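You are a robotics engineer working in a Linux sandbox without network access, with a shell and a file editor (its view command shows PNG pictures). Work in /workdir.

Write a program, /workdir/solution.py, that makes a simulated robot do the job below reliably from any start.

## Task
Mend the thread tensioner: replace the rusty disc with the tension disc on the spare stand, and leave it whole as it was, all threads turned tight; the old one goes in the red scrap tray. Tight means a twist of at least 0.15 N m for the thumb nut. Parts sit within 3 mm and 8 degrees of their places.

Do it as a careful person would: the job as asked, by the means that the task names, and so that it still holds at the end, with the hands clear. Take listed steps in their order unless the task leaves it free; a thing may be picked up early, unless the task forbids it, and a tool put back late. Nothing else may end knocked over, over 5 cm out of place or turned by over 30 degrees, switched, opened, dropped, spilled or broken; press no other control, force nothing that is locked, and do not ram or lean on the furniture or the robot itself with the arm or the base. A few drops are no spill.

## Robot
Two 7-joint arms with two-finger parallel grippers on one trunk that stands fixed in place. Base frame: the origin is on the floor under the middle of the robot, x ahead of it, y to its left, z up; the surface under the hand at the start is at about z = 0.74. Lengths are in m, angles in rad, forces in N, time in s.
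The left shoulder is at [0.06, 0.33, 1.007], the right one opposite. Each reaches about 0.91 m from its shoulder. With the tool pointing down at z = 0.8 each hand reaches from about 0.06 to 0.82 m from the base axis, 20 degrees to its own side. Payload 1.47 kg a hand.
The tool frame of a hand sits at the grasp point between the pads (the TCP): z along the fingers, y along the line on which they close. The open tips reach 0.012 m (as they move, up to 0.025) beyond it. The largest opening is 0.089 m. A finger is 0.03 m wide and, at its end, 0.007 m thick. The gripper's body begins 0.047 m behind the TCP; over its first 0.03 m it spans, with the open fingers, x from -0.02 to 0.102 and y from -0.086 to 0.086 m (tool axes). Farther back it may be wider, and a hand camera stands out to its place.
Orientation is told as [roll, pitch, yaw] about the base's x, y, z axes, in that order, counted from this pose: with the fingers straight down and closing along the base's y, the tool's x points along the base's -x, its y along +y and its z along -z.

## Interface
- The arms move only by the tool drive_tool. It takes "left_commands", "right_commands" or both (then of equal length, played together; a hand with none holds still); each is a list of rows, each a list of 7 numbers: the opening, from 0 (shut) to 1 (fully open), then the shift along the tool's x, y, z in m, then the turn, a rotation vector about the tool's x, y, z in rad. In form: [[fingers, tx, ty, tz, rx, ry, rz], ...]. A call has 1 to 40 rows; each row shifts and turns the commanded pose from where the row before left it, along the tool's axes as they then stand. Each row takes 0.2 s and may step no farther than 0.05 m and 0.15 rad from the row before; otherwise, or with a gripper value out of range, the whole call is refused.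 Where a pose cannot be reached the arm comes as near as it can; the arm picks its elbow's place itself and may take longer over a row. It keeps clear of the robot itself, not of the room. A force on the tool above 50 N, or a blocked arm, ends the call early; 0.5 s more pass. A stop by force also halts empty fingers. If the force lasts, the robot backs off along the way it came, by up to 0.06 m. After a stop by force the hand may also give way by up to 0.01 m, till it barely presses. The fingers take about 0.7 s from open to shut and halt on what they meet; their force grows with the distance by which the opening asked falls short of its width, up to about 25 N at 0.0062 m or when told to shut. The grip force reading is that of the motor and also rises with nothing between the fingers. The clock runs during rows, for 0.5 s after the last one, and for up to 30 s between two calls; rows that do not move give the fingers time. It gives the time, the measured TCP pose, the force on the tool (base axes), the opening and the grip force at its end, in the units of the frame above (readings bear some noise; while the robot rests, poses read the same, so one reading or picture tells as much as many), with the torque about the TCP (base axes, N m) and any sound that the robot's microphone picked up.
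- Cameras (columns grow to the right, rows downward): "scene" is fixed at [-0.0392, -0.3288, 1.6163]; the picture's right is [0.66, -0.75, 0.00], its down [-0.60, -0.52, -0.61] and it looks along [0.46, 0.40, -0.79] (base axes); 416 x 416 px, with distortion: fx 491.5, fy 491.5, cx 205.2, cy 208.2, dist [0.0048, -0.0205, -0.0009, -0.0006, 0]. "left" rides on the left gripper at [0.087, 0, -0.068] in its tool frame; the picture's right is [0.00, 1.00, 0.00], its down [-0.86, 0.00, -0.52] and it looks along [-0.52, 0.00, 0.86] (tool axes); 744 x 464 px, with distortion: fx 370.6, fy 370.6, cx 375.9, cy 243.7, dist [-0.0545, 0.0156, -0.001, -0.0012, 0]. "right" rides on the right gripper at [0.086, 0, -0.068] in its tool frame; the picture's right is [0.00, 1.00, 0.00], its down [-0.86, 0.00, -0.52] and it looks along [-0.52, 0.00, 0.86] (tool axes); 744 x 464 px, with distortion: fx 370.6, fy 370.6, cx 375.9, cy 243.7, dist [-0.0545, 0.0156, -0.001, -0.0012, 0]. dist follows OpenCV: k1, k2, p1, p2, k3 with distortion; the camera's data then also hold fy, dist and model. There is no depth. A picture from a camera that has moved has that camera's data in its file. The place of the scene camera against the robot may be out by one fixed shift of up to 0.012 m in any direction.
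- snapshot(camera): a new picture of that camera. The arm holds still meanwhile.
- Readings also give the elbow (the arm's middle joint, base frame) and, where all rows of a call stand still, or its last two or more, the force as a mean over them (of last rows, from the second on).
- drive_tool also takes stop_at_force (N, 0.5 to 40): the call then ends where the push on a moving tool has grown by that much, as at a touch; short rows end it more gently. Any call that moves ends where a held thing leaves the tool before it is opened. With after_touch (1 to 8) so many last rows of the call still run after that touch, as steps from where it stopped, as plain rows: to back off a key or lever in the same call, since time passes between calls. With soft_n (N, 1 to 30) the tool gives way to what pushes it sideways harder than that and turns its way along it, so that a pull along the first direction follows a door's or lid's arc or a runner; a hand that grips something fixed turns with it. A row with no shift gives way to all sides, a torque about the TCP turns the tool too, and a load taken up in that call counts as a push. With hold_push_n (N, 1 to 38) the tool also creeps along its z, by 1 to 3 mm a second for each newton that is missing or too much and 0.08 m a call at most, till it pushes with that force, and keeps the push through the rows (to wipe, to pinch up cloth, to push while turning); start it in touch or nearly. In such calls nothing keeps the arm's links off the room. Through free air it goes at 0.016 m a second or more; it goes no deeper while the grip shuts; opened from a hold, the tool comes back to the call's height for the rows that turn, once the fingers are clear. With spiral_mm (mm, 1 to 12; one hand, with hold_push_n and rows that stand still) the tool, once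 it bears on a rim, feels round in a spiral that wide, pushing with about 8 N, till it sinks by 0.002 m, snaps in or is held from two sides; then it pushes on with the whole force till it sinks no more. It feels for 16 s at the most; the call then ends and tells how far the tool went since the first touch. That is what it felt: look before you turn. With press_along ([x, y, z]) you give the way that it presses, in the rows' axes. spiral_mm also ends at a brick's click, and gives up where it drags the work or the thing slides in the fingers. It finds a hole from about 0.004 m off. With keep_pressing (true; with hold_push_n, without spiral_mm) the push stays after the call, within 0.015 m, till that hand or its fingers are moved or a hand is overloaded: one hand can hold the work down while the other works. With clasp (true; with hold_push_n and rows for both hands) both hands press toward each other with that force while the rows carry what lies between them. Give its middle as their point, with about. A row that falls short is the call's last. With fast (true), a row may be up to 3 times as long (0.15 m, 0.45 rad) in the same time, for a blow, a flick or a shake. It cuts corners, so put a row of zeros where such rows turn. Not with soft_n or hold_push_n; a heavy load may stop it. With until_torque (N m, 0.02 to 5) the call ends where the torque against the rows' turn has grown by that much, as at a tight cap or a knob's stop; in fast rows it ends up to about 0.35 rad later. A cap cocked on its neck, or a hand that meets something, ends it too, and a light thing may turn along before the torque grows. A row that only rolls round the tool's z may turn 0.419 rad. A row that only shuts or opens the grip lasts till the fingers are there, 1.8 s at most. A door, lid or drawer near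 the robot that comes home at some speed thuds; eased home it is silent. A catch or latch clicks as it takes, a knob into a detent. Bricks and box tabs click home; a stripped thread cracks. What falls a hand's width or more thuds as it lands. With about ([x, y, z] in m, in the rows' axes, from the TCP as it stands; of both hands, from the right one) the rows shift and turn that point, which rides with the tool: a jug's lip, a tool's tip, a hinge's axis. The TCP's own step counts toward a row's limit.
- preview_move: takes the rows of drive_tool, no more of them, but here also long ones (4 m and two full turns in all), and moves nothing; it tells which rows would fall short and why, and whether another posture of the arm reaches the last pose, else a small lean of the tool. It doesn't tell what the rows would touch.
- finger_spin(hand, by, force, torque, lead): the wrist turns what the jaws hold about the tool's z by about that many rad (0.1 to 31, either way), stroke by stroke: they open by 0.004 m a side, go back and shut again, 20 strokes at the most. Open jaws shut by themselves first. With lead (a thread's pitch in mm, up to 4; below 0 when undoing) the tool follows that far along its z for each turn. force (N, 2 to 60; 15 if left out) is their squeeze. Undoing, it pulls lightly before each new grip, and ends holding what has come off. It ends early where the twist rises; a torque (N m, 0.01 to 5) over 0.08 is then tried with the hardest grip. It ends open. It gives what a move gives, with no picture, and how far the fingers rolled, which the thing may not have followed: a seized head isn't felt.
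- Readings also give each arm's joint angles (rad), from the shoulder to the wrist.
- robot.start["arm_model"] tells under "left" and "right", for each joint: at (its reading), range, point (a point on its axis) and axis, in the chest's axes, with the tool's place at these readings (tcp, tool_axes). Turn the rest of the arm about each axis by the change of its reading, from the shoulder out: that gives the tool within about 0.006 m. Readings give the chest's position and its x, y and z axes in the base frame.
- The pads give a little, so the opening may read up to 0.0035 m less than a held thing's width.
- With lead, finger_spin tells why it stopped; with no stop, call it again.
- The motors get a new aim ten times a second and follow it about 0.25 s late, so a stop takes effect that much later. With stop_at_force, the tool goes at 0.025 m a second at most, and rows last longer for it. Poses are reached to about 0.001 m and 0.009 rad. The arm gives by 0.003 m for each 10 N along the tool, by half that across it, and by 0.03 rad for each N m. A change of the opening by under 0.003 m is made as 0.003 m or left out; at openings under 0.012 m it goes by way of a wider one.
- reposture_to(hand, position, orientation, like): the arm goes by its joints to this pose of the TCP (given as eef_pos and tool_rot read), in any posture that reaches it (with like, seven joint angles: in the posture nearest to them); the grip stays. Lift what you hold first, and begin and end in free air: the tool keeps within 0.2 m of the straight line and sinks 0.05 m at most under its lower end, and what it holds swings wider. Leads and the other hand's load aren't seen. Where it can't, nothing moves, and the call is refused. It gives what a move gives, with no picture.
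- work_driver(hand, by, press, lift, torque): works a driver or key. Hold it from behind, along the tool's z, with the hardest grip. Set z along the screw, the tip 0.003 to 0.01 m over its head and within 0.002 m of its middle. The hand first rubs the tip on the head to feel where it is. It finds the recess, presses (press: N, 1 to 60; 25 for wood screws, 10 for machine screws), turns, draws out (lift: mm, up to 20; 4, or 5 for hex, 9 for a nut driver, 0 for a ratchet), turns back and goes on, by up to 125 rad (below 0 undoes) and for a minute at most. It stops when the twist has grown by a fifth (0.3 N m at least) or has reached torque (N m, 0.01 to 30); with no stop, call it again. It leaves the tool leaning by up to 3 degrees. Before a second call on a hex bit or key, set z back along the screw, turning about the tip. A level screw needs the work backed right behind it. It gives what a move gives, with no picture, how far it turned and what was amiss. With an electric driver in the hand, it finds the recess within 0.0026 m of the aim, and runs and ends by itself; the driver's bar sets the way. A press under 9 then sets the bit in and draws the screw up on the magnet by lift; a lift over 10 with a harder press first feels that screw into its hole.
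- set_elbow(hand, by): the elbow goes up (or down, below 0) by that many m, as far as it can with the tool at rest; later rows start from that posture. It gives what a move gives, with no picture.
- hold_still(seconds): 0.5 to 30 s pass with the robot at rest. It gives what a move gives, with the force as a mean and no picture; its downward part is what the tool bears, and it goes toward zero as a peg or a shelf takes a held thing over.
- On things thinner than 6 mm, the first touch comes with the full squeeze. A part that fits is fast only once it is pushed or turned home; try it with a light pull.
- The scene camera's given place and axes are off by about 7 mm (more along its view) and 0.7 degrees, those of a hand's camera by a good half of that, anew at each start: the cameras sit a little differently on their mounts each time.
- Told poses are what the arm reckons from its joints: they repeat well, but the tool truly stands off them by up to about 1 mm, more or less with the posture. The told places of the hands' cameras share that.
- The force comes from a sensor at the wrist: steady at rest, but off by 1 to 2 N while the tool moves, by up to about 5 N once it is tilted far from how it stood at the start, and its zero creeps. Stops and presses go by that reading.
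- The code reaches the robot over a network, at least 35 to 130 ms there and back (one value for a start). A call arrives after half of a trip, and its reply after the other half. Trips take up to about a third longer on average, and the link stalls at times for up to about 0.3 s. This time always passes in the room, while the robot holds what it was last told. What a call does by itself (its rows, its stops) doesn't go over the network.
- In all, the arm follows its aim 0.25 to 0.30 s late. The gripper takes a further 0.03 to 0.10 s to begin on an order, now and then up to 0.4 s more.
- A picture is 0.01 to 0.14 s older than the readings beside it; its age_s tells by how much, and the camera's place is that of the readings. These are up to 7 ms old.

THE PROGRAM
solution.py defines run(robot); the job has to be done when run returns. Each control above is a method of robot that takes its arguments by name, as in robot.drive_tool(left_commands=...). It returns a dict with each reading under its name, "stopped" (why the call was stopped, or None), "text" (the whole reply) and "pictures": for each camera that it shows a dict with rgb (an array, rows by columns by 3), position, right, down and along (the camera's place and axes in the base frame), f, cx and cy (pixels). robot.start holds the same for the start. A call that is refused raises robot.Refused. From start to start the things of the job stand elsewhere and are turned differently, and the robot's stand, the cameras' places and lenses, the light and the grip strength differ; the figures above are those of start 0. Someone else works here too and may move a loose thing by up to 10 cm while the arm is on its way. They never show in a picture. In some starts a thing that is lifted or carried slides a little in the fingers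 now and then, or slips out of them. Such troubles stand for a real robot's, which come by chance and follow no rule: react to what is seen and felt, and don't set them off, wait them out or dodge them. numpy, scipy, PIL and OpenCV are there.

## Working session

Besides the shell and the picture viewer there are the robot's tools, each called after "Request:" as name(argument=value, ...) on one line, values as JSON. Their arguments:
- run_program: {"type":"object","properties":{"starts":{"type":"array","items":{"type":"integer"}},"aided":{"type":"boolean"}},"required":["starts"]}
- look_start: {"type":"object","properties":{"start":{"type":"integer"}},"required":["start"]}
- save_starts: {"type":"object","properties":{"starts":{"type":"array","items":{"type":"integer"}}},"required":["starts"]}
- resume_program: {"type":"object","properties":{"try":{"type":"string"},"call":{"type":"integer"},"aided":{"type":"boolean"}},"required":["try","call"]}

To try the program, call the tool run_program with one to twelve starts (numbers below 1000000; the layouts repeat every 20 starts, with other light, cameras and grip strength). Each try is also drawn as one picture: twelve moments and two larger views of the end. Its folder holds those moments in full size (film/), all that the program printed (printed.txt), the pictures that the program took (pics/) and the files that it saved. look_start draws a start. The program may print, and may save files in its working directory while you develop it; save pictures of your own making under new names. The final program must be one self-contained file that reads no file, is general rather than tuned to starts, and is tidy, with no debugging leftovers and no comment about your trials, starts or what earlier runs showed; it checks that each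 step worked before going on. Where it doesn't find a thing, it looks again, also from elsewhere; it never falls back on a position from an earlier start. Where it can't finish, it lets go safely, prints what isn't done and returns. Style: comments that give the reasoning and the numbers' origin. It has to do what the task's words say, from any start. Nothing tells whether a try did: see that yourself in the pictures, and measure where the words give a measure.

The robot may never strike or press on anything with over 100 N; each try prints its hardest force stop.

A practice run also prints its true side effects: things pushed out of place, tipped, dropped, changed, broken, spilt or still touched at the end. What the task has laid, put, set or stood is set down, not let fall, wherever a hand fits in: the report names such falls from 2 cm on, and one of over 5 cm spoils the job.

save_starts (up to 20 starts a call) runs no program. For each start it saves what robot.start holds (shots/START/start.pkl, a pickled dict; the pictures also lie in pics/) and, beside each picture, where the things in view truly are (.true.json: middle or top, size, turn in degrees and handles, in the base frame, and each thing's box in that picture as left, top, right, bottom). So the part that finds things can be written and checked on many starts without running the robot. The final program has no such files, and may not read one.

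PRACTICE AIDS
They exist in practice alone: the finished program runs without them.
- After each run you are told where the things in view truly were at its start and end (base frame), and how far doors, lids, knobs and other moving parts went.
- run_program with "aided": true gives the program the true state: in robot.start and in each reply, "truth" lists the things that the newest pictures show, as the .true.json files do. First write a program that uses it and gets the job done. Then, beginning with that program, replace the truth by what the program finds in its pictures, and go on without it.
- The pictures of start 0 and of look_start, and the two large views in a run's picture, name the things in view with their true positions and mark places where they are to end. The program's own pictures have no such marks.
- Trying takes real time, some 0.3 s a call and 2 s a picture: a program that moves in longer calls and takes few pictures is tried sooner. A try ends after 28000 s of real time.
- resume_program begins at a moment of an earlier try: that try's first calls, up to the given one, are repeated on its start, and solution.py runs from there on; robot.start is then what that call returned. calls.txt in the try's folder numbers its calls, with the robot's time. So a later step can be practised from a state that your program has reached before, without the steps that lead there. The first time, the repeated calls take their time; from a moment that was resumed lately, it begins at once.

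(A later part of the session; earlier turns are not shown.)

```bash
cd /workdir && ls && wc -l src/*.py && cat src/a_head.py && cat build.sh && cat dbg.py
```

```text
build.sh
dbg.py
dbg.txt
e1.py
exp.py
ld.py
lib0.py
lib1.py
pics
runs
shots
show.py
solution.py
src
start0
stub.py
t1.py
t10.py
t11.py
t12.py
t13.py
t14.py
t15.py
t16.py
t2.py
t3.py
t4.py
t5.py
t6.py
t7.py
t8.py
t9.py
truth.py
vis0.py
   75 src/a_head.py
  227 src/b_vision.py
  146 src/c_hand.py
  489 src/d_job.py
  937 total
"""Mend the thread tensioner: swap its rusty disc for the spare one.

From the top, the post carries the thumb nut, the cone spring, the brass collar,
a tension disc, the rusty disc and a felt washer. The first four are parked on
the peg board, the rusty disc goes into the tray, and the stack is built up
again on the spare disc. The hand on the board's side does all the fitting; the
other one only fetches and carries what lies beyond its reach.

Lengths are in m, angles in rad, forces in N. Heights are counted from the bench.
"""
from collections import namedtuple
from itertools import combinations

import cv2
import numpy as np
from scipy.optimize import least_squares
from scipy.spatial.transform import Rotation

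UP = np.array([0.0, 0.0, 1.0])
FLAT = np.array([1.0, 1.0, 0.0])
BENCH_Z = 0.74                          # as the task gives it; refined by a touch

# The make of the things, measured by touch and with a calibrated camera.
POST_TOP = 0.102                        # level with the top of the tight nut
THREAD_START = 0.096                    # the nut's foot, set on but not yet turned
PLATE_TOP, PLATE_SIZE = 0.031, (0.070, 0.150)
SCREWS = np.array([[x, y, 0.0321] for x in (-0.024, 0.024) for y in (-0.064, 0.064)])
BOARD_TOP, BOARD_SIZE = 0.009, (0.150, 0.210)
PEGS = np.array([[0.04, -0.07, 0], [-0.04, 0.04, 0], [0.04, 0, 0], [0.04, 0.07, 0]])
PEG_SEAT, PIN_TOP = 0.021, 0.027        # the same on the board and on the spare stand
PIN_GLINT = 0.0265                      # the middle of the pin's bright, chamfered end
TRAY_FLOOR, TRAY_RIM, TRAY_SIZE = 0.004, 0.030, (0.110, 0.130)

# seat: where the part's foot belongs on the post; bare: how much of its wall the
# fingertips leave free below them, so as to miss the part beneath; arcs: the edges
# that show best from a slant, as (radius, height, side toward or away from the camera).
Part = namedtuple("Part", "name colour radius height seat bare arcs")
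NEAR, FAR = 0.0, np.pi


def rim(radius, height):
    return (radius, height, NEAR), (radius, height, FAR)


NUT = Part("thumb nut", "black", 0.014, 0.013, 0.089, 0.002,
           ((0.0137, 0.004, NEAR), (0.0137, 0.013, FAR), *rim(0.004, 0.013)))
SPRING = Part("cone spring", "steel", 0.011, 0.020, 0.069, 0.0012,
              ((0.0106, 0.001, NEAR), (0.0078, 0.019, FAR)))
COLLAR = Part("brass collar", "brass", 0.013, 0.008, 0.061, 0.0012,
              ((0.013, 0.0, NEAR), *rim(0.013, 0.008), *rim(0.0045, 0.008)))
# The pads end 2 mm short of the tips: a disc comes alone for a `bare` of -2.8 to 1.7 mm.
DISC = Part("tension disc", "steel", 0.019, 0.006, 0.055, -0.0006,
            (*rim(0.019, 0.006), *rim(0.0045, 0.006)))
SPARE = DISC._replace(name="spare disc", seat=0.049)
RUSTY = SPARE._replace(name="rusty disc", colour="rust")


class Trouble(Exception):
    """A step did not work, and trying again did not help."""


class Lost(Trouble):
    """A part is no longer where it should be."""


def turned(yaw):
    return Rotation.from_euler("z", yaw).as_matrix()


def tip_reach(gap):
    """How far the fingertips stand beyond the TCP. They swing on links of 51.6 mm
    and stand out farthest, 25 mm, at a gap of 21 mm (measured on the bench)."""
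    return 0.025 - 0.0516 + np.sqrt(0.0516 ** 2 - ((gap - 0.021) / 2) ** 2)


#!/bin/bash
cd /workdir; cat src/[a-z]_*.py "$@" > solution.py; python3 -c "import solution" && wc -l solution.py


# ======== debug wrapper (development only) ========
import pickle, traceback
np.set_printoptions(precision=1, suppress=True, linewidth=220)
_print=print; OUT=open('dbg.txt','w')
def print(*a):
    _print(*a,file=OUT); OUT.flush()
    if str(a[0]).startswith(('Trying','Giving','Done','The ','END','Trace','INJ')): _print(*a)
LOG=[]; CTX=['']; TRUE={}; NOW=[0]
_read=Hand.read
def read(self,reply):
    _read(self,reply); NOW[0]=reply['t']
    if reply.get('heard') or 'heard:' in reply['text']: print('      HEARD',[l for l in reply['text'].split('\n') if 'heard' in l],reply['t'])
    self.reply=reply
Hand.read=read
def look(self):
    r=self.robot.snapshot(camera=self.name); pic=r['pictures'][self.name]
    self.truth=[t for t in r.get('truth') or [] if 'centre' in t]
    LOG.append(dict({k:v for k,v in pic.items() if k!='rgb'},png=cv2.imencode('.jpg',pic['rgb'],[cv2.IMWRITE_JPEG_QUALITY,97,cv2.IMWRITE_JPEG_SAMPLING_FACTOR,cv2.IMWRITE_JPEG_SAMPLING_FACTOR_444])[1],tag=CTX[-1],tcp=self.tcp,R=self.axes,gap=self.gap,hand=self.name,mount=self.mount,truth=self.truth))
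    LAST[0]=self
    return View(pic,self.tcp,self.axes,self.gap,self.mount)
Hand.look=look; LAST=[None]
def near_truth(p,name=None):
    ts=[t for t in LAST[0].truth if (name is None or t['name']==name.replace('spare','tension'))]
    if not ts: return None
    return min(ts,key=lambda t:np.linalg.norm(np.array(t['centre'])-p))
def wrap(cls,name,show=None):
    f=getattr(cls,name)
    def g(self,*a,**k):
        label=name+' '+(self.part.name+' ' if getattr(self,'part',None) and name not in('visit','survey','calibrate','search') else '')+' '.join(x.name if isinstance(x,(Part,Hand)) else x for x in a if isinstance(x,(Part,Hand,str)))
        if show is None: print('  '*(len(CTX)-1)+label,'t=%.0f'%NOW[0])
        CTX.append(label)
        try: r=f(self,*a,**k)
        except Exception as e:
            print('  '*(len(CTX)-1)+'!!',label,type(e).__name__,e); raise
        finally: CTX.pop()
        if show: print('  '*(len(CTX)-1)+label,show(self,a,r))
        return r
    setattr(cls,name,g)
for n in ('take_from_post','put_on_post','take_from_board','put_on_board','take_from_stand','put_in_tray','retrieve','lay_aside'):
    if hasattr(Job,n): wrap(Job,n)
wrap(Job,'calibrate',lambda s,a,r:(s.hand.name,s.hand.mount*1000,s.hand.post*1000))
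wrap(Job,'feel_post',lambda s,a,r:(r-a[0])*1000)
wrap(Job,'survey',lambda s,a,r:np.reshape(s.places[a[0]],(-1,3))[0]*1000)
wrap(Job,'check_grasp',lambda s,a,r:(s.grasp*1000,s.hand.gap))
wrap(Hand,'feel_for_hole',lambda s,a,r:(s.tcp*1000,[l[:70] for l in s.reply['text'].split('\n') if 'went' in l or 'stopped' in l]))
wrap(Hand,'spin',lambda s,a,r:(s.tcp*1000,s.gap,s.reply.get('fingers rolled'),s.stopped))
_lower=Hand.lower
def lower(self,to,**k):
    r=_lower(self,to,**k)
    if r or CTX[-1].startswith(('slip','put_in')) and not k: print('  '*len(CTX)+'lower',r,(self.tcp-to)*1000,self.force)
    return r
Hand.lower=lower
wrap(Job,'size_up',lambda s,a,r:(a[0]*1000,r[0]*1000,round(r[1],2),near_truth(r[0],s.part.name)))
wrap(Job,'roomiest_twist',lambda s,a,r:r)
wrap(Job,'touch_down',lambda s,a,r:r*1000)
wrap(Job,'is_tight',lambda s,a,r:r)
_drive=Hand.drive
def drive(self,steps,**k):
    a,m=self.axes,self.moment; _drive(self,steps,**k)
    if 'until_torque' in k: print('   TWIST Mz',m[2],self.moment[2],'turned %.3f'%Rotation.from_matrix(a.T@self.axes).as_rotvec()[2],self.stopped)
Hand.drive=drive
for n in ('slip_over','let_go','take','visit'): wrap(Job,n,False)
_fo=find_outline
def find_outline(views,part,guess,search):
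    f,c=_fo(views,part,guess,search); view=views[0]
    if not CTX[-1].startswith(('survey','size_up')):
        t=near_truth(f,part.name)
        print('  '*len(CTX)+'#%d'%(len(LOG)-1),CTX[-1].split()[0],'outline',((f-guess)@view.axes)[:2]*1000,'%.2f'%c,'' if t is None else ('true-seen',(t['centre']-f-part.height/2*UP)@view.axes*1000,'tilt',t['tilt']))
    return f,c
_fs=find_seat
def find_seat(view,guess,part,search):
    r=_fs(view,guess,part,search)
    if part is None and not CTX[-1].startswith('survey'): print('  '*len(CTX)+'#%d'%(len(LOG)-1),'pin',None if r is None else (r-guess)[:2]*1000,'%.2f'%find_glint(view,guess+(PIN_GLINT-PEG_SEAT)*UP,0.003,search)[1])
    return r
_run=run
def run(robot):
    try: _run(robot)
    except Exception: print(traceback.format_exc())
    finally: pickle.dump(LOG,open('log.pkl','wb')); print('END t=%.0f pics=%d'%(NOW[0],len(LOG)))
```

```bash
cd /workdir && cat src/b_vision.py
```

```text
# ---------------------------------------------------------------------- seeing

CLEAR = 0.33                            # between a part's outline and that of clutter


class View:
    """A hand's picture. `mount` corrects the camera's told pose: a rotation
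    vector and a shift, both in the camera's own axes."""

    def __init__(self, picture, tcp, axes, gap, mount):
        self.picture, self.tcp, self.axes, self.gap = picture, tcp, axes, gap
        told = np.column_stack([picture["right"], picture["down"], picture["along"]])
        told = Rotation.from_matrix(told).as_matrix()
        self.frame = told @ Rotation.from_rotvec(mount[:3]).as_matrix()
        self.origin = np.array(picture["position"]) + told @ mount[3:]

    def remounted(self, mount):
        return View(self.picture, self.tcp, self.axes, self.gap, mount)

    def pixels(self, points):
        seen = (np.asarray(points) - self.origin) @ self.frame
        depth = np.maximum(seen[..., 2], 1e-3)
        # The lens model folds over far outside the picture, hence the clip.
        x, y = np.clip(seen[..., 0] / depth, -2, 2), np.clip(seen[..., 1] / depth, -2, 2)
        lens = self.picture
        k1, k2, p1, p2, k3 = lens.get("dist", np.zeros(5))
        r2 = x * x + y * y
        radial = 1 + r2 * (k1 + r2 * (k2 + r2 * k3))
        u = x * radial + 2 * p1 * x * y + p2 * (r2 + 2 * x * x)
        v = y * radial + p1 * (r2 + 2 * y * y) + 2 * p2 * x * y
        return np.stack([lens["f"] * u + lens["cx"],
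                         lens.get("fy", lens["f"]) * v + lens["cy"]], -1)

    def unhidden(self):
        """1 where the picture shows the room, 0 where it shows a finger."""
        mask = np.ones(self.picture["rgb"].shape[:2], np.float32)
        tip = tip_reach(self.gap) + 0.001
        for side in (-1, 1):
            corners = [[x, side * (self.gap / 2 + y), z] for x in (-0.017, 0.017)
                       for y, z in ((-0.002, tip), (0.011, tip), (-0.002, -0.06), (0.04, -0.06))]
            outline = self.pixels(self.tcp + np.array(corners) @ self.axes.T)
            cv2.fillConvexPoly(mask, cv2.convexHull(outline.astype(np.int32)), 0.0)
        return mask

    def chart(self, centre, half, cell, image=None):
        """The picture laid flat on the level plane through `centre`: rows run along
        the base's x and columns along its y, `half` to each side."""
        steps = np.arange(-round(half / cell), round(half / cell) + 1) * cell
        x, y = np.meshgrid(centre[0] + steps, centre[1] + steps, indexing="ij")
        at = self.pixels(np.stack([x, y, np.full_like(x, centre[2])], -1)).astype(np.float32)
        image = self.picture["rgb"].astype(np.float32) if image is None else image
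        return cv2.remap(image, at[..., 0], at[..., 1], cv2.INTER_LINEAR)


def summit(score, cell):
    """The offset of a score map's peak from its middle, between cells, and its height."""
    i, j = np.array(np.unravel_index(score[1:-1, 1:-1].argmax(), np.subtract(score.shape, 2))) + 1
    def between(a, b, c):
        return np.clip(0.5 * (a - c) / min(a - 2 * b + c, -1e-9), -1, 1)
    middle = (len(score) - 1) / 2
    return cell * np.array([i + between(*score[i - 1:i + 2, j]) - middle,
                            j + between(*score[i, j - 1:j + 2]) - middle, 0]), score[i, j]


def find_glint(view, guess, radius, search):
    """A bright round spot of steel near `guess`: its middle, and the match from 0 to 1.
    Steel stands out best from wood and brass in the blue channel."""
    cell = 0.0002
    steps = np.arange(-round(1.7 * radius / cell), round(1.7 * radius / cell) + 1) * cell
    spot = np.clip((radius - np.hypot(*np.meshgrid(steps, steps))) / 0.0006 + 0.5, 0, 1)
    blue = view.chart(guess, search + steps[-1], cell)[..., 2].copy()
    if blue.std() < 2:
        return guess, 0.0
    shift, match = summit(cv2.matchTemplate(blue, spot.astype(np.float32), cv2.TM_CCOEFF_NORMED), cell)
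    return guess + shift, match


def find_outline(views, part, guess, search):
    """An upright part near `guess`: the middle of its foot, and how clear its outline is
    in the worst of the views.

    Each arc spans 55 degrees to either side: beyond that the fingers may be. A point
    of it counts up to 1 where the colour steps across the arc, down to -1 along it."""
    cell = 0.0002
    size = (2 * round(search / cell) + 1,) * 2
    spread = np.radians(np.linspace(-55, 55, 23))
    scores = np.zeros((len(views), *size))
    for view, score in zip(views, scores):
        toward = np.arctan2(*(view.origin - guess)[1::-1])
        for radius, height, side in part.arcs:
            chart = view.chart(guess + height * UP, search + radius + 0.002, cell)
            # Square roots even out the cameras' grain between light and shade.
            slopes = np.gradient(cv2.GaussianBlur(np.sqrt(chart), (0, 0), 2), axis=(0, 1))
            for angle in toward + side + spread:
                cos, sin = np.cos(angle), np.sin(angle)
                at = (len(chart) - 1) / 2 + radius / cell * np.array([sin, cos])
                x, y = (cv2.getRectSubPix(slope, size, tuple(at)) for slope in slopes)
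                across = np.linalg.norm(cos * x + sin * y, axis=2)
                along = np.linalg.norm(cos * y - sin * x, axis=2)
                score += (across - along) / (across + along + 0.1)
    shift, clear = summit(scores.min(axis=0) / (len(part.arcs) * len(spread)), cell)
    return guess + shift, clear


def find_seat(view, guess, part, search):
    """The seat of the peg near `guess`, bare or with `part` on it, or None."""
    if part is not None:
        seat, clear = find_outline([view], part, guess, search)
        return seat if clear > CLEAR else None
    pin = (PIN_GLINT - PEG_SEAT) * UP
    glint, match = find_glint(view, guess + pin, 0.003, search)
    return glint - pin if match > 0.62 else None        # the board's grain reaches 0.55


class Map:
    """What a wide view shows of the bench, on one level. Colours are taken against
    the bench's own, which cancels the light and the camera's cast."""
    CELL, HALF = 0.003, 0.48

    def __init__(self, view, z):
        # Centre the map where the camera looks.
        along = view.frame[:, 2]
        self.centre = view.origin + along * (z - view.origin[2]) / along[2]
        self.seen = view.chart(self.centre, self.HALF, self.CELL, view.unhidden()) > 0.99
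        tone = np.log(cv2.GaussianBlur(view.picture["rgb"].astype(np.float32), (0, 0), 0.8) + 4)
        tone = view.chart(self.centre, self.HALF, self.CELL, tone)
        ahead = self.point(np.arange(len(tone)), 0)[:, 0]
        bench = self.seen & ((ahead > 0.25) & (ahead < 0.62))[:, None]
        red, green, blue = np.moveaxis(tone - np.median(tone[bench], axis=0), 2, 0)
        def share(value, full):
            return (np.clip(value / full, 0, 1) * self.seen).astype(np.float32)
        self.grey = share(blue - red - 0.08, 0.25)
        self.dark = share(-red - 0.1, 0.3)
        self.red = share(red - green - 0.3, 0.3)
        self.colours = {"steel": self.grey * share(blue, 0.4),
                        "black": self.grey * share(-red - 0.5, 0.3),
                        "brass": share(green - blue - 0.2, 0.25) * share(red + 0.5, 0.2),
                        "rust": share(red - green - 0.1, 0.15) * share(green - blue + 0.2, 0.15)}

    def point(self, row, column):
        cells = np.stack(np.broadcast_arrays(row, column, 0), -1)
        return self.centre + cells * self.CELL - self.HALF * FLAT

    def cell_at(self, point):
        return tuple(np.round((point - self.centre + self.HALF)[:2] / self.CELL).astype(int))

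    def matches(self, shade, size, most=3):
        """The best places for a patch of this shade with other shades all round it, as
        (score up to 1, middle, yaw). `size` gives a rectangle's sides or a diameter."""
        band = 0.018
        reach = round((np.linalg.norm(size) / 2 + 1.5 * band) / self.CELL)
        x, y = np.mgrid[-reach:reach + 1, -reach:reach + 1] * self.CELL
        yaws = np.radians(np.arange(-90, 90, 3)) if np.ndim(size) else [0.0]
        scores = []
        for yaw in yaws:
            if np.ndim(size):
                out = np.maximum(abs(x * np.cos(yaw) + y * np.sin(yaw)) - size[0] / 2,
                                 abs(y * np.cos(yaw) - x * np.sin(yaw)) - size[1] / 2)
            else:
                out = np.hypot(x, y) - size / 2
            inside, around = (out < 0) & (out > -band), (out > 0) & (out < band)
            weights = inside / inside.sum() - around / around.sum()
            scores.append(cv2.filter2D(shade, -1, weights, borderType=cv2.BORDER_CONSTANT))
        best, which = np.max(scores, axis=0), np.argmax(scores, axis=0)
        found = []
        for _ in range(most):
            i, j = np.unravel_index(best.argmax(), best.shape)
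            found.append((best[i, j], self.point(i, j), yaws[which[i, j]]))
            cv2.circle(best, (int(j), int(i)), round(np.min(size) / self.CELL), -1.0, -1)
        return found


def find_tensioner(view):
    """A grey plate with bright screws at its corners (the card's print of it has dull
    ones, and paper all round). Gives the post's foot and the plate's yaw, or None."""
    chart = Map(view, BENCH_Z + PLATE_TOP)
    for score, middle, yaw in chart.matches(chart.grey, PLATE_SIZE):
        foot = middle * FLAT + BENCH_Z * UP
        screws = [find_glint(view, foot + screw, 0.004, 0.008)[1] for screw in SCREWS @ turned(yaw).T]
        if score > 0.5 and np.median(screws) > 0.7:
            return foot, yaw
    return None


def find_pegs(view, bench, taken):
    """The feet of the board's four pegs, or None. The dark outline gives the board's
    place but for a half turn; three of its pegs (bare, or with the parts in `taken`)
    must then be found in their pattern."""
    chart = Map(view, bench + BOARD_TOP)
    for score, middle, yaw in chart.matches(chart.dark, BOARD_SIZE):
        for way in (yaw, yaw + np.pi) if score > 0.4 else ():
            rough = middle * FLAT + (bench + PEG_SEAT) * UP + PEGS @ turned(way).T
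            seats = {k: find_seat(view, seat, taken.get(k), 0.012) for k, seat in enumerate(rough)}
            for three in combinations([k for k in seats if seats[k] is not None], 3):
                # As complex numbers, turning and shifting the pattern is a linear fit.
                seen = np.array([complex(*seats[k][:2]) for k in three])
                pattern = PEGS[:, 0] + 1j * PEGS[:, 1]
                turn, shift = np.polyfit(pattern[list(three)], seen, 1)
                feet = turn * pattern + shift
                if abs(abs(turn) - 1) < 0.04 and abs(feet[list(three)] - seen).max() < 0.002:
                    return np.column_stack([feet.real, feet.imag, np.full(len(feet), bench)])
    return None


def find_tray(view, bench):
    """The middle of the red tray, on the bench's level, or None."""
    chart = Map(view, bench + TRAY_RIM - 0.005)
    # Closing covers the white labels.
    red = cv2.morphologyEx(chart.red, cv2.MORPH_CLOSE, np.ones((11, 11), np.uint8))
    score, middle, _ = chart.matches(red, TRAY_SIZE, 1)[0]
    return middle * FLAT + bench * UP if score > 0.7 else None


def find_patch(view, part, z, others, least):
    """A patch of the part's size and colour on the level `z` that scores over `least`,
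    or None. Patches in line with any point of `others` are those things, and patches
    with white all round are the card's prints."""
    chart = Map(view, z)
    paper = cv2.blur(chart.colours["steel"], (31, 31))
    for score, middle, _ in chart.matches(chart.colours[part.colour], 2 * part.radius, 10):
        ray = (middle - view.origin) / (middle - view.origin)[2]
        apart = min(np.linalg.norm(view.origin + ray * (other - view.origin)[2] - other)
                    for other in others)
        if score > least and apart > 0.022 and paper[chart.cell_at(middle)] < 0.35:
            return middle
    return None
```

```bash
cd /workdir && cat src/c_hand.py
```

```text
# ---------------------------------------------------------------------- moving

DOWN = np.diag([-1.0, 1.0, -1.0])       # the tool's axes at roll = pitch = yaw = 0
FULL_GAP = 0.089
SIDE_STIFFNESS = 10 / 0.0015            # the arm gives 1.5 mm for 10 N across the tool
REACH = 0.71                            # from the shoulder, level, with the tool down
TRAVEL_Z = BENCH_Z + 0.15               # a held part then clears the post by 2 cm
ROOM = 0.007                            # between each open finger and a part
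TWIST = 0.9                             # keeps the last joint well off its stop


class Hand:
    """One arm, always with its fingers down. Rows count from the commanded pose, not
    from the measured one, so the former is kept here as `aim` and `aim_axes`."""

    def __init__(self, robot, name):
        self.robot, self.name = robot, name
        self.side = 1 if name == "left" else -1
        self.model = robot.start["arm_model"][name]
        self.chest = np.array(robot.start["chest position"])
        self.shoulder = self.chest + self.model["point"][0]
        self.mount = np.zeros(6)
        self.post = None                # the post's foot as this arm reckons it
        self.read(robot.start)
        self.adopt_pose()
        self.opening = min(self.gap / FULL_GAP, 1.0)

    def read(self, reply):
        self.stopped = reply["stopped"] or ""
        self.tcp = np.array(reply[self.name + "_eef_pos"])
        self.axes = Rotation.from_euler("xyz", reply[self.name + "_tool_rot"]).as_matrix() @ DOWN
        self.gap = reply[self.name + "_finger_gap"]
        self.force = np.array(reply[self.name + "_ft_force"])
        self.moment = np.array(reply[self.name + "_moment"])

    def adopt_pose(self):
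        self.aim, self.aim_axes = self.tcp, self.axes

    def look(self):
        picture = self.robot.snapshot(camera=self.name)["pictures"][self.name]
        return View(picture, self.tcp, self.axes, self.gap, self.mount)

    def rest(self):
        self.read(self.robot.hold_still(seconds=1.0))

    def distance(self, point):
        return np.linalg.norm((point - self.shoulder)[:2])

    def facing(self, point, twist=TWIST):
        """Tool axes over `point` with the last joint always at the same angle: the
        arm's small errors then stay alike, and the camera is on the robot's side."""
        x, y, _ = point - self.shoulder
        return turned(np.arctan2(y, x) + self.side * twist) @ DOWN

    def drive(self, steps, **options):
        rows = [[float(value) for value in (self.opening, *step)] for step in steps]
        self.read(self.robot.drive_tool(**{self.name + "_commands": rows}, **options))

    def grip(self, gap):
        self.opening = gap / FULL_GAP
        self.drive(np.zeros((2, 6)))

    def open_for(self, part):
        self.grip(2 * (part.radius + ROOM))

    def move(self, to, axes=None, step=0.04, **options):
        """Goes straight to a pose. Tells whether a touch ended the way."""
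        axes = self.aim_axes if axes is None else axes
        way, turn = to - self.aim, Rotation.from_matrix(self.aim_axes.T @ axes).as_rotvec()
        count = int(min(np.linalg.norm(way) / step + np.linalg.norm(turn) / 0.14, 38)) + 1
        frames = [self.aim_axes @ Rotation.from_rotvec(turn * k / count).as_matrix()
                  for k in range(count)]
        self.drive([np.r_[way @ frame, turn] / count for frame in frames] + [np.zeros(6)], **options)
        if self.stopped and options and "left the tool" not in self.stopped:
            # The commanded pose is left on the line, as far along as the tool got.
            self.aim = self.aim + way * ((self.tcp - self.aim) @ way) / (way @ way)
            return True
        self.arrive(to, axes)
        return False

    def arrive(self, to, axes):
        self.aim, self.aim_axes = to, axes
        if self.stopped or np.linalg.norm(self.tcp - to) > 0.008:
            self.adopt_pose()
            if "left the tool" in self.stopped:
                raise Lost("it slipped out of the fingers")
            raise Trouble(f"the {self.name} arm fell short of its way ({self.stopped})")

    def settle(self, to):
        """The joints stick, which leaves the tool up to 1 mm off; a few nudges halve that."""
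        for _ in range(5):
            if np.linalg.norm((to - self.tcp)[:2]) < 0.00035 and abs(to[2] - self.tcp[2]) < 0.0005:
                return
            self.move(self.aim + 0.7 * (to - self.tcp))

    def lower(self, to, force=5.0, step=0.002):
        """Feels its way down. Tells whether it touched something."""
        return self.move(to, step=step, stop_at_force=force)

    def rise(self, z=TRAVEL_Z):
        if self.aim[2] < z - 0.002:
            self.move(self.aim * FLAT + z * UP, step=0.01)

    def hop(self, over, z=TRAVEL_Z, twist=TWIST):
        """Rises and goes by the joints to stand over a point. Left to itself the arm lets
        its elbow wander into a stop, so the posture is named: all links in one plane."""
        self.rise()
        to, axes = over * FLAT + z * UP, self.facing(over, twist)
        def joints(free):
            return np.array([free[0], free[1], 0, free[2], 0, free[3], free[4]])
        def miss(free):
            tcp, frame = self.tool_at(joints(free))
            return np.r_[tcp - to, 0.2 * Rotation.from_matrix(frame @ axes.T).as_rotvec()]
        x, y, _ = over - self.shoulder
        fit = least_squares(miss, [-self.side * np.arctan2(y, x), 0.2, 2.0, 1.0, twist - np.pi])
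        self.read(self.robot.reposture_to(
            hand=self.name, position=to.tolist(), like=joints(fit.x).tolist(),
            orientation=Rotation.from_matrix(axes @ DOWN).as_euler("xyz").tolist()))
        self.arrive(to, axes)

    def tool_at(self, joints):
        tcp, frame = np.array(self.model["tcp"]), np.array(self.model["tool_axes"]).T
        links = zip(joints, self.model["at"], self.model["point"], self.model["axis"])
        for angle, at, point, axis in reversed(list(links)):
            turn = Rotation.from_rotvec(np.multiply(axis, angle - at)).as_matrix()
            tcp, frame = turn @ (tcp - point) + point, turn @ frame
        return tcp + self.chest, frame

    def park(self):
        """Out to its own side, clear of the work and of the other arm."""
        self.hop(np.array([0.30, self.side * 0.52, 0]), z=BENCH_Z + 0.28)

    def feel_for_hole(self):
        self.drive(np.zeros((3, 6)), hold_push_n=8, spiral_mm=4)
        self.adopt_pose()

    def spin(self, **options):
        self.read(self.robot.finger_spin(hand=self.name, force=20, **options))
        self.adopt_pose()
        self.opening = 0.0 if self.holds(NUT) else self.gap / FULL_GAP

    def holds(self, part):
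        # The pads give, so the gap may read up to 3.5 mm less than the part's width.
        return -0.0045 < self.gap - 2 * part.radius < 0.002
```

```bash
cd /workdir && cat src/d_job.py
```

```text
# --------------------------------------------------------------------- the job

PITCH_MM = 1.25                         # of the post's M8 thread
TIGHT = 0.15                            # N m, as the task asks
SHOVE = 0.10                            # how far someone may move a loose thing
PARKED = (NUT, SPRING, COLLAR, DISC)    # in the order of taking off, one to each peg


def hold_height(part):
    """How far the TCP stands over the foot of a part that it holds."""
    return part.bare + tip_reach(2 * part.radius)


def fit_mount(views, foot, yaw):
    """The camera's error, the post's foot and the plate's yaw that best explain where the
    screws and the post's tip appear from several sides; None if too few of them agree."""
    marks = np.vstack([SCREWS, POST_TOP * UP])
    radii = [0.004] * len(SCREWS) + [0.003]
    def placed(x):
        return marks @ turned(x[8]).T + [x[6], x[7], foot[2]]
    def misses(x):
        moved, points = [view.remounted(x[:6]) for view in views], placed(x)
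        # The last terms hold the mount to its usual scatter: 0.01 rad and 5 mm weigh as 0.3 px.
        return np.concatenate([moved[v].pixels(points[m]) - at for v, m, at in sightings]
                              + [30 * x[:3], 60 * x[3:6]])
    x = np.r_[np.zeros(6), foot[:2], yaw]
    for search in (0.016, 0.005, 0.002):
        sightings = []
        for v, view in enumerate(view.remounted(x[:6]) for view in views):
            for m, point in enumerate(placed(x)):
                glint, match = find_glint(view, point, radii[m], search)
                if match > 0.8:
                    sightings.append((v, m, view.pixels(glint)))
        x = least_squares(misses, x, loss="soft_l1", f_scale=0.5, x_scale=0.001).x
    agreeing = np.sum(np.linalg.norm(misses(x)[:-6].reshape(-1, 2), axis=1) < 1.5)
    return (x[:6], np.r_[x[6:8], foot[2]], x[8]) if agreeing >= 2.5 * len(views) else None


def rectangle(middle, size, yaw):
    """Points along the edges of a rectangle."""
    edge = [point for t in np.linspace(-1, 1, 21) for point in ((t, -1), (t, 1), (-1, t), (1, t))]
    return middle + np.pad(np.multiply(edge, size) / 2, ((0, 0), (0, 1))) @ turned(yaw).T


class Job:
    def __init__(self, robot):
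        self.left, self.right = Hand(robot, "left"), Hand(robot, "right")
        self.hand = self.left           # the one at work; the other is parked
        self.tensioner = None           # the post's foot and the plate's yaw, roughly
        self.places = {}                # where the loose things were last seen
        self.taken = {}                 # the parts on the board, by peg
        self.spare_waits = True
        self.part = None                # the one being moved
        self.grasp = None               # from the TCP to its foot, in the tool's axes

    @property
    def bench(self):
        return BENCH_Z if self.hand.post is None else self.hand.post[2]

    def use_hand_for(self, place):
        """Hands over where the other arm serves both this place and the post better. The
        one at work stays at it if it would reach the place even after a shove."""
        def rank(hand):
            return (hand.distance(self.tensioner[0]) > REACH,
                    max(hand.distance(place) + SHOVE, REACH), hand is not self.hand)
        best = min(self.left, self.right, key=rank)
        if best is not self.hand:
            self.hand.park()
            self.hand = best
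        if best.post is None:
            self.calibrate()

    # Finding things

    def search(self, what, find, near=None):
        """Looks down from one station after another, the best for `near` first."""
        hand = self.hand
        stations = [np.array([x, hand.side * y, 0])
                    for x in (0.38, 0.26) for y in (0.20, 0.0, 0.38, -0.14)]
        if near is not None:
            # From this height the clear part of the picture lies about 0.08 m ahead.
            stations.sort(key=lambda station: np.linalg.norm((station + [0.08, 0, 0] - near)[:2]))
        for station in stations:
            hand.hop(station, z=BENCH_Z + 0.34, twist=0.6)
            found = find(hand.look())
            if found is not None:
                return found
        raise Trouble(f"the {what} is nowhere to be seen")

    def lookalikes(self, part):
        """Points on the things that might be taken for this part."""
        points = [self.tensioner[0] + z * UP for z in (0.05, 0.07, 0.09)]
        points += [self.places["peg board"][peg] + (PEG_SEAT + other.height) * UP
                   for peg, other in self.taken.items() if other is not part]
        if self.spare_waits and part is not SPARE:
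            points.append(self.places["spare stand"] + PIN_TOP * UP)
        return points

    def find_spare(self, view):
        top = find_patch(view, SPARE, self.bench + PIN_TOP, self.lookalikes(SPARE), 0.7)
        return None if top is None else top - PIN_TOP * UP

    def survey(self, name):
        find = {"peg board": lambda view: find_pegs(view, self.bench, self.taken),
                "scrap tray": lambda view: find_tray(view, self.bench),
                "spare stand": self.find_spare}[name]
        near = np.reshape(self.places.get(name, self.tensioner[0]), (-1, 3)).mean(axis=0)
        self.places[name] = self.search(name, find, near)

    def visit(self, name, peg=None, part=None):
        """Goes to stand over a peg, bare or with `part` on it, and gives its seat. It is
        sought from the travelling height and then from close by; if it isn't there
        at either look, it has been moved, and is surveyed anew."""
        hand = self.hand
        for attempt in range(3):
            if attempt:
                self.survey(name)
            foot = self.places[name] if peg is None else self.places[name][peg]
            seat = foot * FLAT + (self.bench + PEG_SEAT) * UP
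            hand.hop(seat)
            seat = find_seat(hand.look(), seat, part, 0.010)
            # Any lower than 8 cm, a held disc would hide the pin.
            if seat is not None and not hand.lower(seat + 0.08 * UP, force=8, step=0.005):
                seat = find_seat(hand.look(), seat, part, 0.003)
                if seat is not None:
                    foot[:2] = seat[:2]
                    return seat
        raise Lost(f"the {self.part.name} or its peg isn't to be seen on the {name}")

    # Learning the hand's camera

    def calibrate(self):
        """The camera sits up to 9 mm off its told place, and the nut has to meet the post
        within 0.5 mm. So the tensioner, which is fixed, serves as a gauge."""
        hand = self.hand
        hand.grip(FULL_GAP)
        for _ in range(2):
            foot, yaw = self.tensioner
            hand.hop(foot, z=foot[2] + 0.18)
            views = []
            # Turning the wrist parts the camera's error from the post's place; the
            # side step and the two heights part its tilt from its shift.
            for twist, height, aside in ((0.5, 0.16, 0.05), (0.5, 0.135, 0), (2.0, 0.135, 0),
                                         (3.5, 0.135, 0), (2.7, 0.18, 0), (TWIST, 0.18, 0),
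                                         (TWIST, 0.135, 0)):
                axes = hand.facing(foot, twist)
                hand.move(foot + height * UP + aside * hand.side * axes[:, 1], axes)
                views.append(hand.look())
            fit = fit_mount(views, foot, yaw)
            if fit is not None:
                break
            self.tensioner = self.search("tensioner", find_tensioner, foot)
        else:
            raise Trouble("the tensioner's screws can't be made out")
        mount, foot, yaw = fit
        self.tensioner = foot, yaw
        hand.post = self.feel_post(foot + POST_TOP * UP) - POST_TOP * UP
        # Pictures can't tell a higher bench from a lower camera; the touch does.
        hand.mount = mount + np.r_[np.zeros(3), (hand.post - foot) * UP @ views[-1].frame]

    def feel_post(self, top):
        """The middle of the post's top: its height by a touch, and its place by the push
        on the hand when it grips the post or the nut from two sides in turn."""
        hand = self.hand
        hand.move(top + (tip_reach(0) + 0.012) * UP)
        hand.grip(0)
        if not hand.lower(hand.aim - 0.024 * UP, force=3, step=0.001):
            raise Trouble("the post's top can't be felt")
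        top = top * FLAT + (hand.tcp[2] - tip_reach(hand.gap)) * UP
        hand.rise(hand.aim[2] + 0.005)
        hand.open_for(NUT)
        for twist in (TWIST + np.pi / 2, TWIST):
            hand.move(top + (hold_height(NUT) - NUT.height) * UP, hand.facing(top, twist), step=0.01)
            hand.rest()
            free = hand.force
            hand.grip(0)
            hand.rest()
            across = hand.axes[:, 1] * FLAT
            top = top + across * ((hand.tcp - top + (hand.force - free) / SIDE_STIFFNESS) @ across)
            hand.open_for(NUT)
        return top

    # Handling the part

    def take(self, foot, leeway=0.003):
        """Grips the part that the hand stands over, and lifts it. The fingertips may meet
        what it lies on by up to `leeway` sooner than expected."""
        hand, part = self.hand, self.part
        hand.open_for(part)
        at = foot + hold_height(part) * UP
        hand.move(hand.aim * UP + foot * FLAT)
        if hand.lower(at, force=6, step=0.004):
            if hand.tcp[2] - at[2] > leeway:
                raise Lost(f"something is in the way of the {part.name}")
            # They reach 2 mm farther as they shut.
            at = foot * FLAT + (hand.tcp[2] + 0.0025) * UP
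        hand.settle(at)
        hand.grip(0)
        self.lift(foot)

    def lift(self, foot):
        hand = self.hand
        self.grasp = (foot - hand.tcp) @ hand.axes * [1, 0, 1]
        if not hand.holds(self.part):
            raise Lost(f"the {self.part.name} isn't between the fingers")
        hand.rise()
        self.check_grasp()

    def check_grasp(self):
        """Makes sure that the part is still held, and sees where it now sits. The pads
        centre it one way; the other way it may be off, or have slid."""
        hand = self.hand
        foot, clear = find_outline([hand.look()], self.part, hand.tcp + hand.axes @ self.grasp, 0.007)
        if not hand.holds(self.part) or clear < CLEAR:
            raise Lost(f"the {self.part.name} doesn't sit square in the fingers")
        self.grasp[0] = (foot - hand.tcp) @ hand.axes[:, 0]

    def slip_over(self, seat, guide):
        """Slides the part down a pin or the post, which stands `guide` over `seat`."""
        hand = self.hand
        for _ in range(3):
            hand.move(seat + (guide + 0.018) * UP - hand.aim_axes @ self.grasp, step=0.02)
            self.check_grasp()
            home = seat - hand.aim_axes @ self.grasp
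            if not hand.lower(home + (guide + 0.003) * UP):
                hand.settle(home + (guide + 0.003) * UP)
            for _ in range(3):
                hand.lower(hand.aim * FLAT + (home[2] - 0.004) * UP)
                if not hand.holds(self.part):
                    raise Lost(f"the {self.part.name} slipped out")
                # A touch above the guide's top shows how far the part has slid down.
                slid = max(hand.tcp[2] - home[2] - guide, 0)
                self.grasp[2] += slid
                home[2] += slid
                # Left on the guide's rim, it would be at least 5 mm short.
                if hand.tcp[2] - home[2] < 0.0035:
                    return
                hand.feel_for_hole()
            hand.rise(home[2] + guide + 0.01)
        raise Lost(f"the {self.part.name} won't go on")

    def touch_down(self, floor):
        """Lowers the part on to a flat surface. Tells how much too soon it met something."""
        hand = self.hand
        home = floor - hand.aim_axes @ self.grasp
        hand.move(home * FLAT + hand.aim * UP)
        if not hand.lower(home + 0.008 * UP, force=6, step=0.004):
            hand.lower(home - 0.008 * UP, force=3, step=0.001)
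        # Fingertips that bear on the tray would drag it along as they open.
        hand.move(hand.aim + 0.001 * UP)
        return hand.tcp[2] - home[2]

    def let_go(self, seat, search=0.004):
        """Opens, rises and gives where the part's foot is seen."""
        hand = self.hand
        hand.open_for(self.part)
        hand.rise()
        foot, clear = find_outline([hand.look()], self.part, seat, search)
        if clear < 0.75 * CLEAR:        # lenient, as it has just been felt to be there
            raise Lost(f"the {self.part.name} hasn't stayed in its place")
        return foot

    def take_from_post(self):
        self.hand.hop(self.hand.post)
        if self.part is NUT:
            self.unscrew()
        else:
            self.take(self.hand.post + self.part.seat * UP)

    def put_on_post(self):
        self.hand.hop(self.hand.post)
        seat = self.hand.post + self.part.seat * UP
        if self.part is NUT:
            self.screw_on(seat)
        else:
            self.slip_over(seat, POST_TOP - self.part.seat)
            self.let_go(seat)

    def take_from_board(self):
        peg = PARKED.index(self.part)
        seat = self.visit("peg board", peg, self.part)
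        del self.taken[peg]
        self.take(seat)

    def put_on_board(self):
        peg = PARKED.index(self.part)
        seat = self.visit("peg board", peg)
        self.slip_over(seat, PIN_TOP - PEG_SEAT)
        self.let_go(seat, search=0.006)
        self.taken[peg] = self.part

    def take_from_stand(self):
        self.spare_waits = False
        self.take(self.visit("spare stand", part=SPARE))

    def put_in_tray(self):
        hand = self.hand
        for attempt in range(3):
            if attempt:
                self.survey("scrap tray")
            hand.hop(self.places["scrap tray"])
            tray = find_tray(hand.look(), self.bench)
            if tray is None:
                continue
            self.check_grasp()
            if self.touch_down(tray + TRAY_FLOOR * UP) < 0.012:     # else it met the rim
                foot = self.let_go(tray + TRAY_FLOOR * UP, search=0.010)
                tray = find_tray(hand.look(), self.bench)
                if tray is None or np.linalg.norm((foot - tray)[:2]) > min(TRAY_SIZE) / 2:
                    raise Lost("the rusty disc isn't in the tray")
                return
        raise Trouble("the scrap tray can't be made out from close by")

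    # The thread

    def square_up(self):
        """Spinning lets the tool drift; this sets it upright on the post's axis again."""
        hand = self.hand
        x, y, _ = -hand.axes[:, 0]
        at = hand.post * FLAT + hand.tcp * UP
        hand.move(at, turned(np.arctan2(y, x)) @ DOWN)
        hand.settle(at)

    def unscrew(self):
        hand = self.hand
        hand.open_for(NUT)
        hand.move(hand.post + (NUT.seat + hold_height(NUT)) * UP, step=0.01)
        for _ in range(6):              # a call makes under 3 turns, and the thread has 6.3
            self.square_up()
            hand.spin(by=-31, lead=-PITCH_MM)
            if hand.holds(NUT):
                # The last pull leaves its foot 1 mm under the post's top.
                self.lift(hand.post + (POST_TOP - 0.001) * UP)
                return
        raise Trouble("the thumb nut won't come off")

    def screw_on(self, seat):
        hand = self.hand
        # The nut has to be down on the thread's start before the fingers open to turn it.
        self.slip_over(hand.post + THREAD_START * UP, POST_TOP - THREAD_START)
        for _ in range(6):
            hand.spin(by=31, lead=PITCH_MM, torque=TIGHT + 0.1)
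            if hand.gap < NUT.radius:
                raise Lost("the thumb nut fell off the post")
            twisted = "torque" in hand.stopped
            self.square_up()
            if twisted and self.is_tight():
                # Seen at a slant of 45 degrees, a nut that stands high seems as far aside.
                if np.linalg.norm(self.let_go(seat, search=0.006) - seat) > 0.003:
                    raise Lost("the thumb nut has jammed above its place")
                return
        raise Trouble("the thumb nut won't come tight")

    def is_tight(self):
        """Tries the nut with a slow twist, a third over what the task asks."""
        hand = self.hand
        hand.grip(0)
        hand.drive([[0, 0, 0, 0, 0, 0.01]] * 20, until_torque=TIGHT + 0.05)
        tight = "torque" in hand.stopped
        hand.adopt_pose()
        hand.open_for(NUT)
        return tight

    # Getting a part back

    def lay_aside(self):
        """Sets whatever is held down on the bare bench in front of the tensioner."""
        hand = self.hand
        spot = hand.post - [0.11, 0, 0]
        hand.hop(spot)
        self.touch_down(spot)
        hand.open_for(self.part)
        hand.rise()

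    def retrieve(self):
        """Takes the part up again, wherever it has got to."""
        hand, part = self.hand, self.part
        self.taken = {peg: other for peg, other in self.taken.items() if other is not part}
        if hand.holds(part) and hand.opening == 0:
            self.lay_aside()
        near = hand.tcp
        hand.open_for(part)
        hand.hop(hand.post)
        if find_outline([hand.look()], part, hand.post + part.seat * UP, 0.003)[1] > CLEAR:
            self.take_from_post()
            return
        level = self.bench + BOARD_TOP + part.height
        others = self.lookalikes(part)
        patch = self.search(part.name, lambda view: find_patch(view, part, level, others, 0.45), near)
        foot, clear = self.size_up(patch * FLAT + self.bench * UP)
        hand.hop(foot, twist=self.roomiest_twist(foot))
        if clear > CLEAR:
            self.take(foot + 0.001 * UP)
        else:
            # It leans on something: feel for what it lies on, and grip it there.
            self.take(foot * FLAT + self.bench * UP, leeway=PLATE_TOP + 0.005)

    def size_up(self, near):
        """The foot of a part that lies on any level from the bench to the plate, and how
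        clear it is. Views from two sides agree on one level only."""
        hand = self.hand
        hand.grip(FULL_GAP)
        views = []
        for twist in (0.5, 0.5 + np.pi / 2):
            hand.hop(near, twist=twist)
            views.append(hand.look())
        return max((find_outline(views, self.part, near + z * UP, 0.018)
                    for z in np.arange(0, PLATE_TOP + 0.002, 0.0015)), key=lambda found: found[1])

    def roomiest_twist(self, foot):
        """The turn of the wrist that keeps the fingers farthest from pegs and edges, and the
        gripper's body from the post. A leaning part is thus gripped on its level axis."""
        pegs = self.places["peg board"]
        x, y, _ = pegs[3] - pegs[0]
        board_yaw = np.arctan2(-x, y)
        board = rectangle(pegs[0] - turned(board_yaw) @ PEGS[0], BOARD_SIZE, board_yaw)
        post, plate_yaw = self.tensioner
        low = np.vstack([pegs, post, self.places["spare stand"], board,
                         rectangle(post, PLATE_SIZE, plate_yaw)])
        def room(twist):
            axes = self.hand.facing(foot, twist)
            x, y, _ = ((low - foot) @ axes).T
            fingers = np.hypot(x, abs(y) - self.part.radius - ROOM).min()
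            x, y, _ = (post - foot) @ axes
            body = max(abs(x - 0.041) - 0.061, abs(y) - 0.086)      # its span, as given
            return min(fingers, body, 0.035)
        return max(sorted(np.arange(0.5, 3.7, 0.1), key=lambda twist: abs(twist - TWIST)), key=room)

    # The whole

    def shift(self, part, take, put, place):
        self.use_hand_for(np.reshape(self.places[place], (-1, 3)).mean(axis=0))
        self.part = part
        for _ in range(6):
            try:
                take()
                put()
                return
            except Lost as lost:
                print(f"Trying again: {lost}.")
                take = self.retrieve
        raise Trouble(f"the {part.name} keeps getting away")

    def prepare(self):
        self.right.park()
        self.tensioner = self.search("tensioner", find_tensioner)
        self.calibrate()
        for name in ("peg board", "scrap tray", "spare stand"):
            self.survey(name)

    def steps(self):
        """The job in its order, as (what it is, the method, its arguments)."""
        steps = [("find the things", self.prepare, ())]
        steps += [(f"take off the {part.name}", self.shift,
                   (part, self.take_from_post, self.put_on_board, "peg board")) for part in PARKED]
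        steps += [("put the rusty disc in the tray", self.shift,
                   (RUSTY, self.take_from_post, self.put_in_tray, "scrap tray")),
                  ("fit the spare disc", self.shift,
                   (SPARE, self.take_from_stand, self.put_on_post, "spare stand"))]
        steps += [(f"refit the {part.name}", self.shift,
                   (part, self.take_from_board, self.put_on_post, "peg board"))
                  for part in reversed(PARKED)]
        return steps

    def leave(self):
        """Sets down what may still be held, and takes the hand clear."""
        hand = self.hand
        try:
            if self.part is not None and hand.holds(self.part) and hand.opening == 0:
                self.lay_aside()
            hand.open_for(DISC)
            hand.park()
        except (Trouble, hand.robot.Refused) as trouble:
            print(f"The {hand.name} hand couldn't leave: {trouble}.")


def run(robot):
    job = Job(robot)
    steps = job.steps()
    try:
        while steps:
            _, method, arguments = steps[0]
            method(*arguments)
            steps.pop(0)
        print("Done: the spare disc is fitted, the nut is tight and the rusty disc is in the tray.")
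    except (Trouble, robot.Refused) as trouble:
        print(f"Giving up: {trouble}. Not done: {'; '.join(step[0] for step in steps)}.")
    job.leave()
```

```bash
cd /workdir && ./build.sh dbg.py
```

```text
1018 solution.py
```

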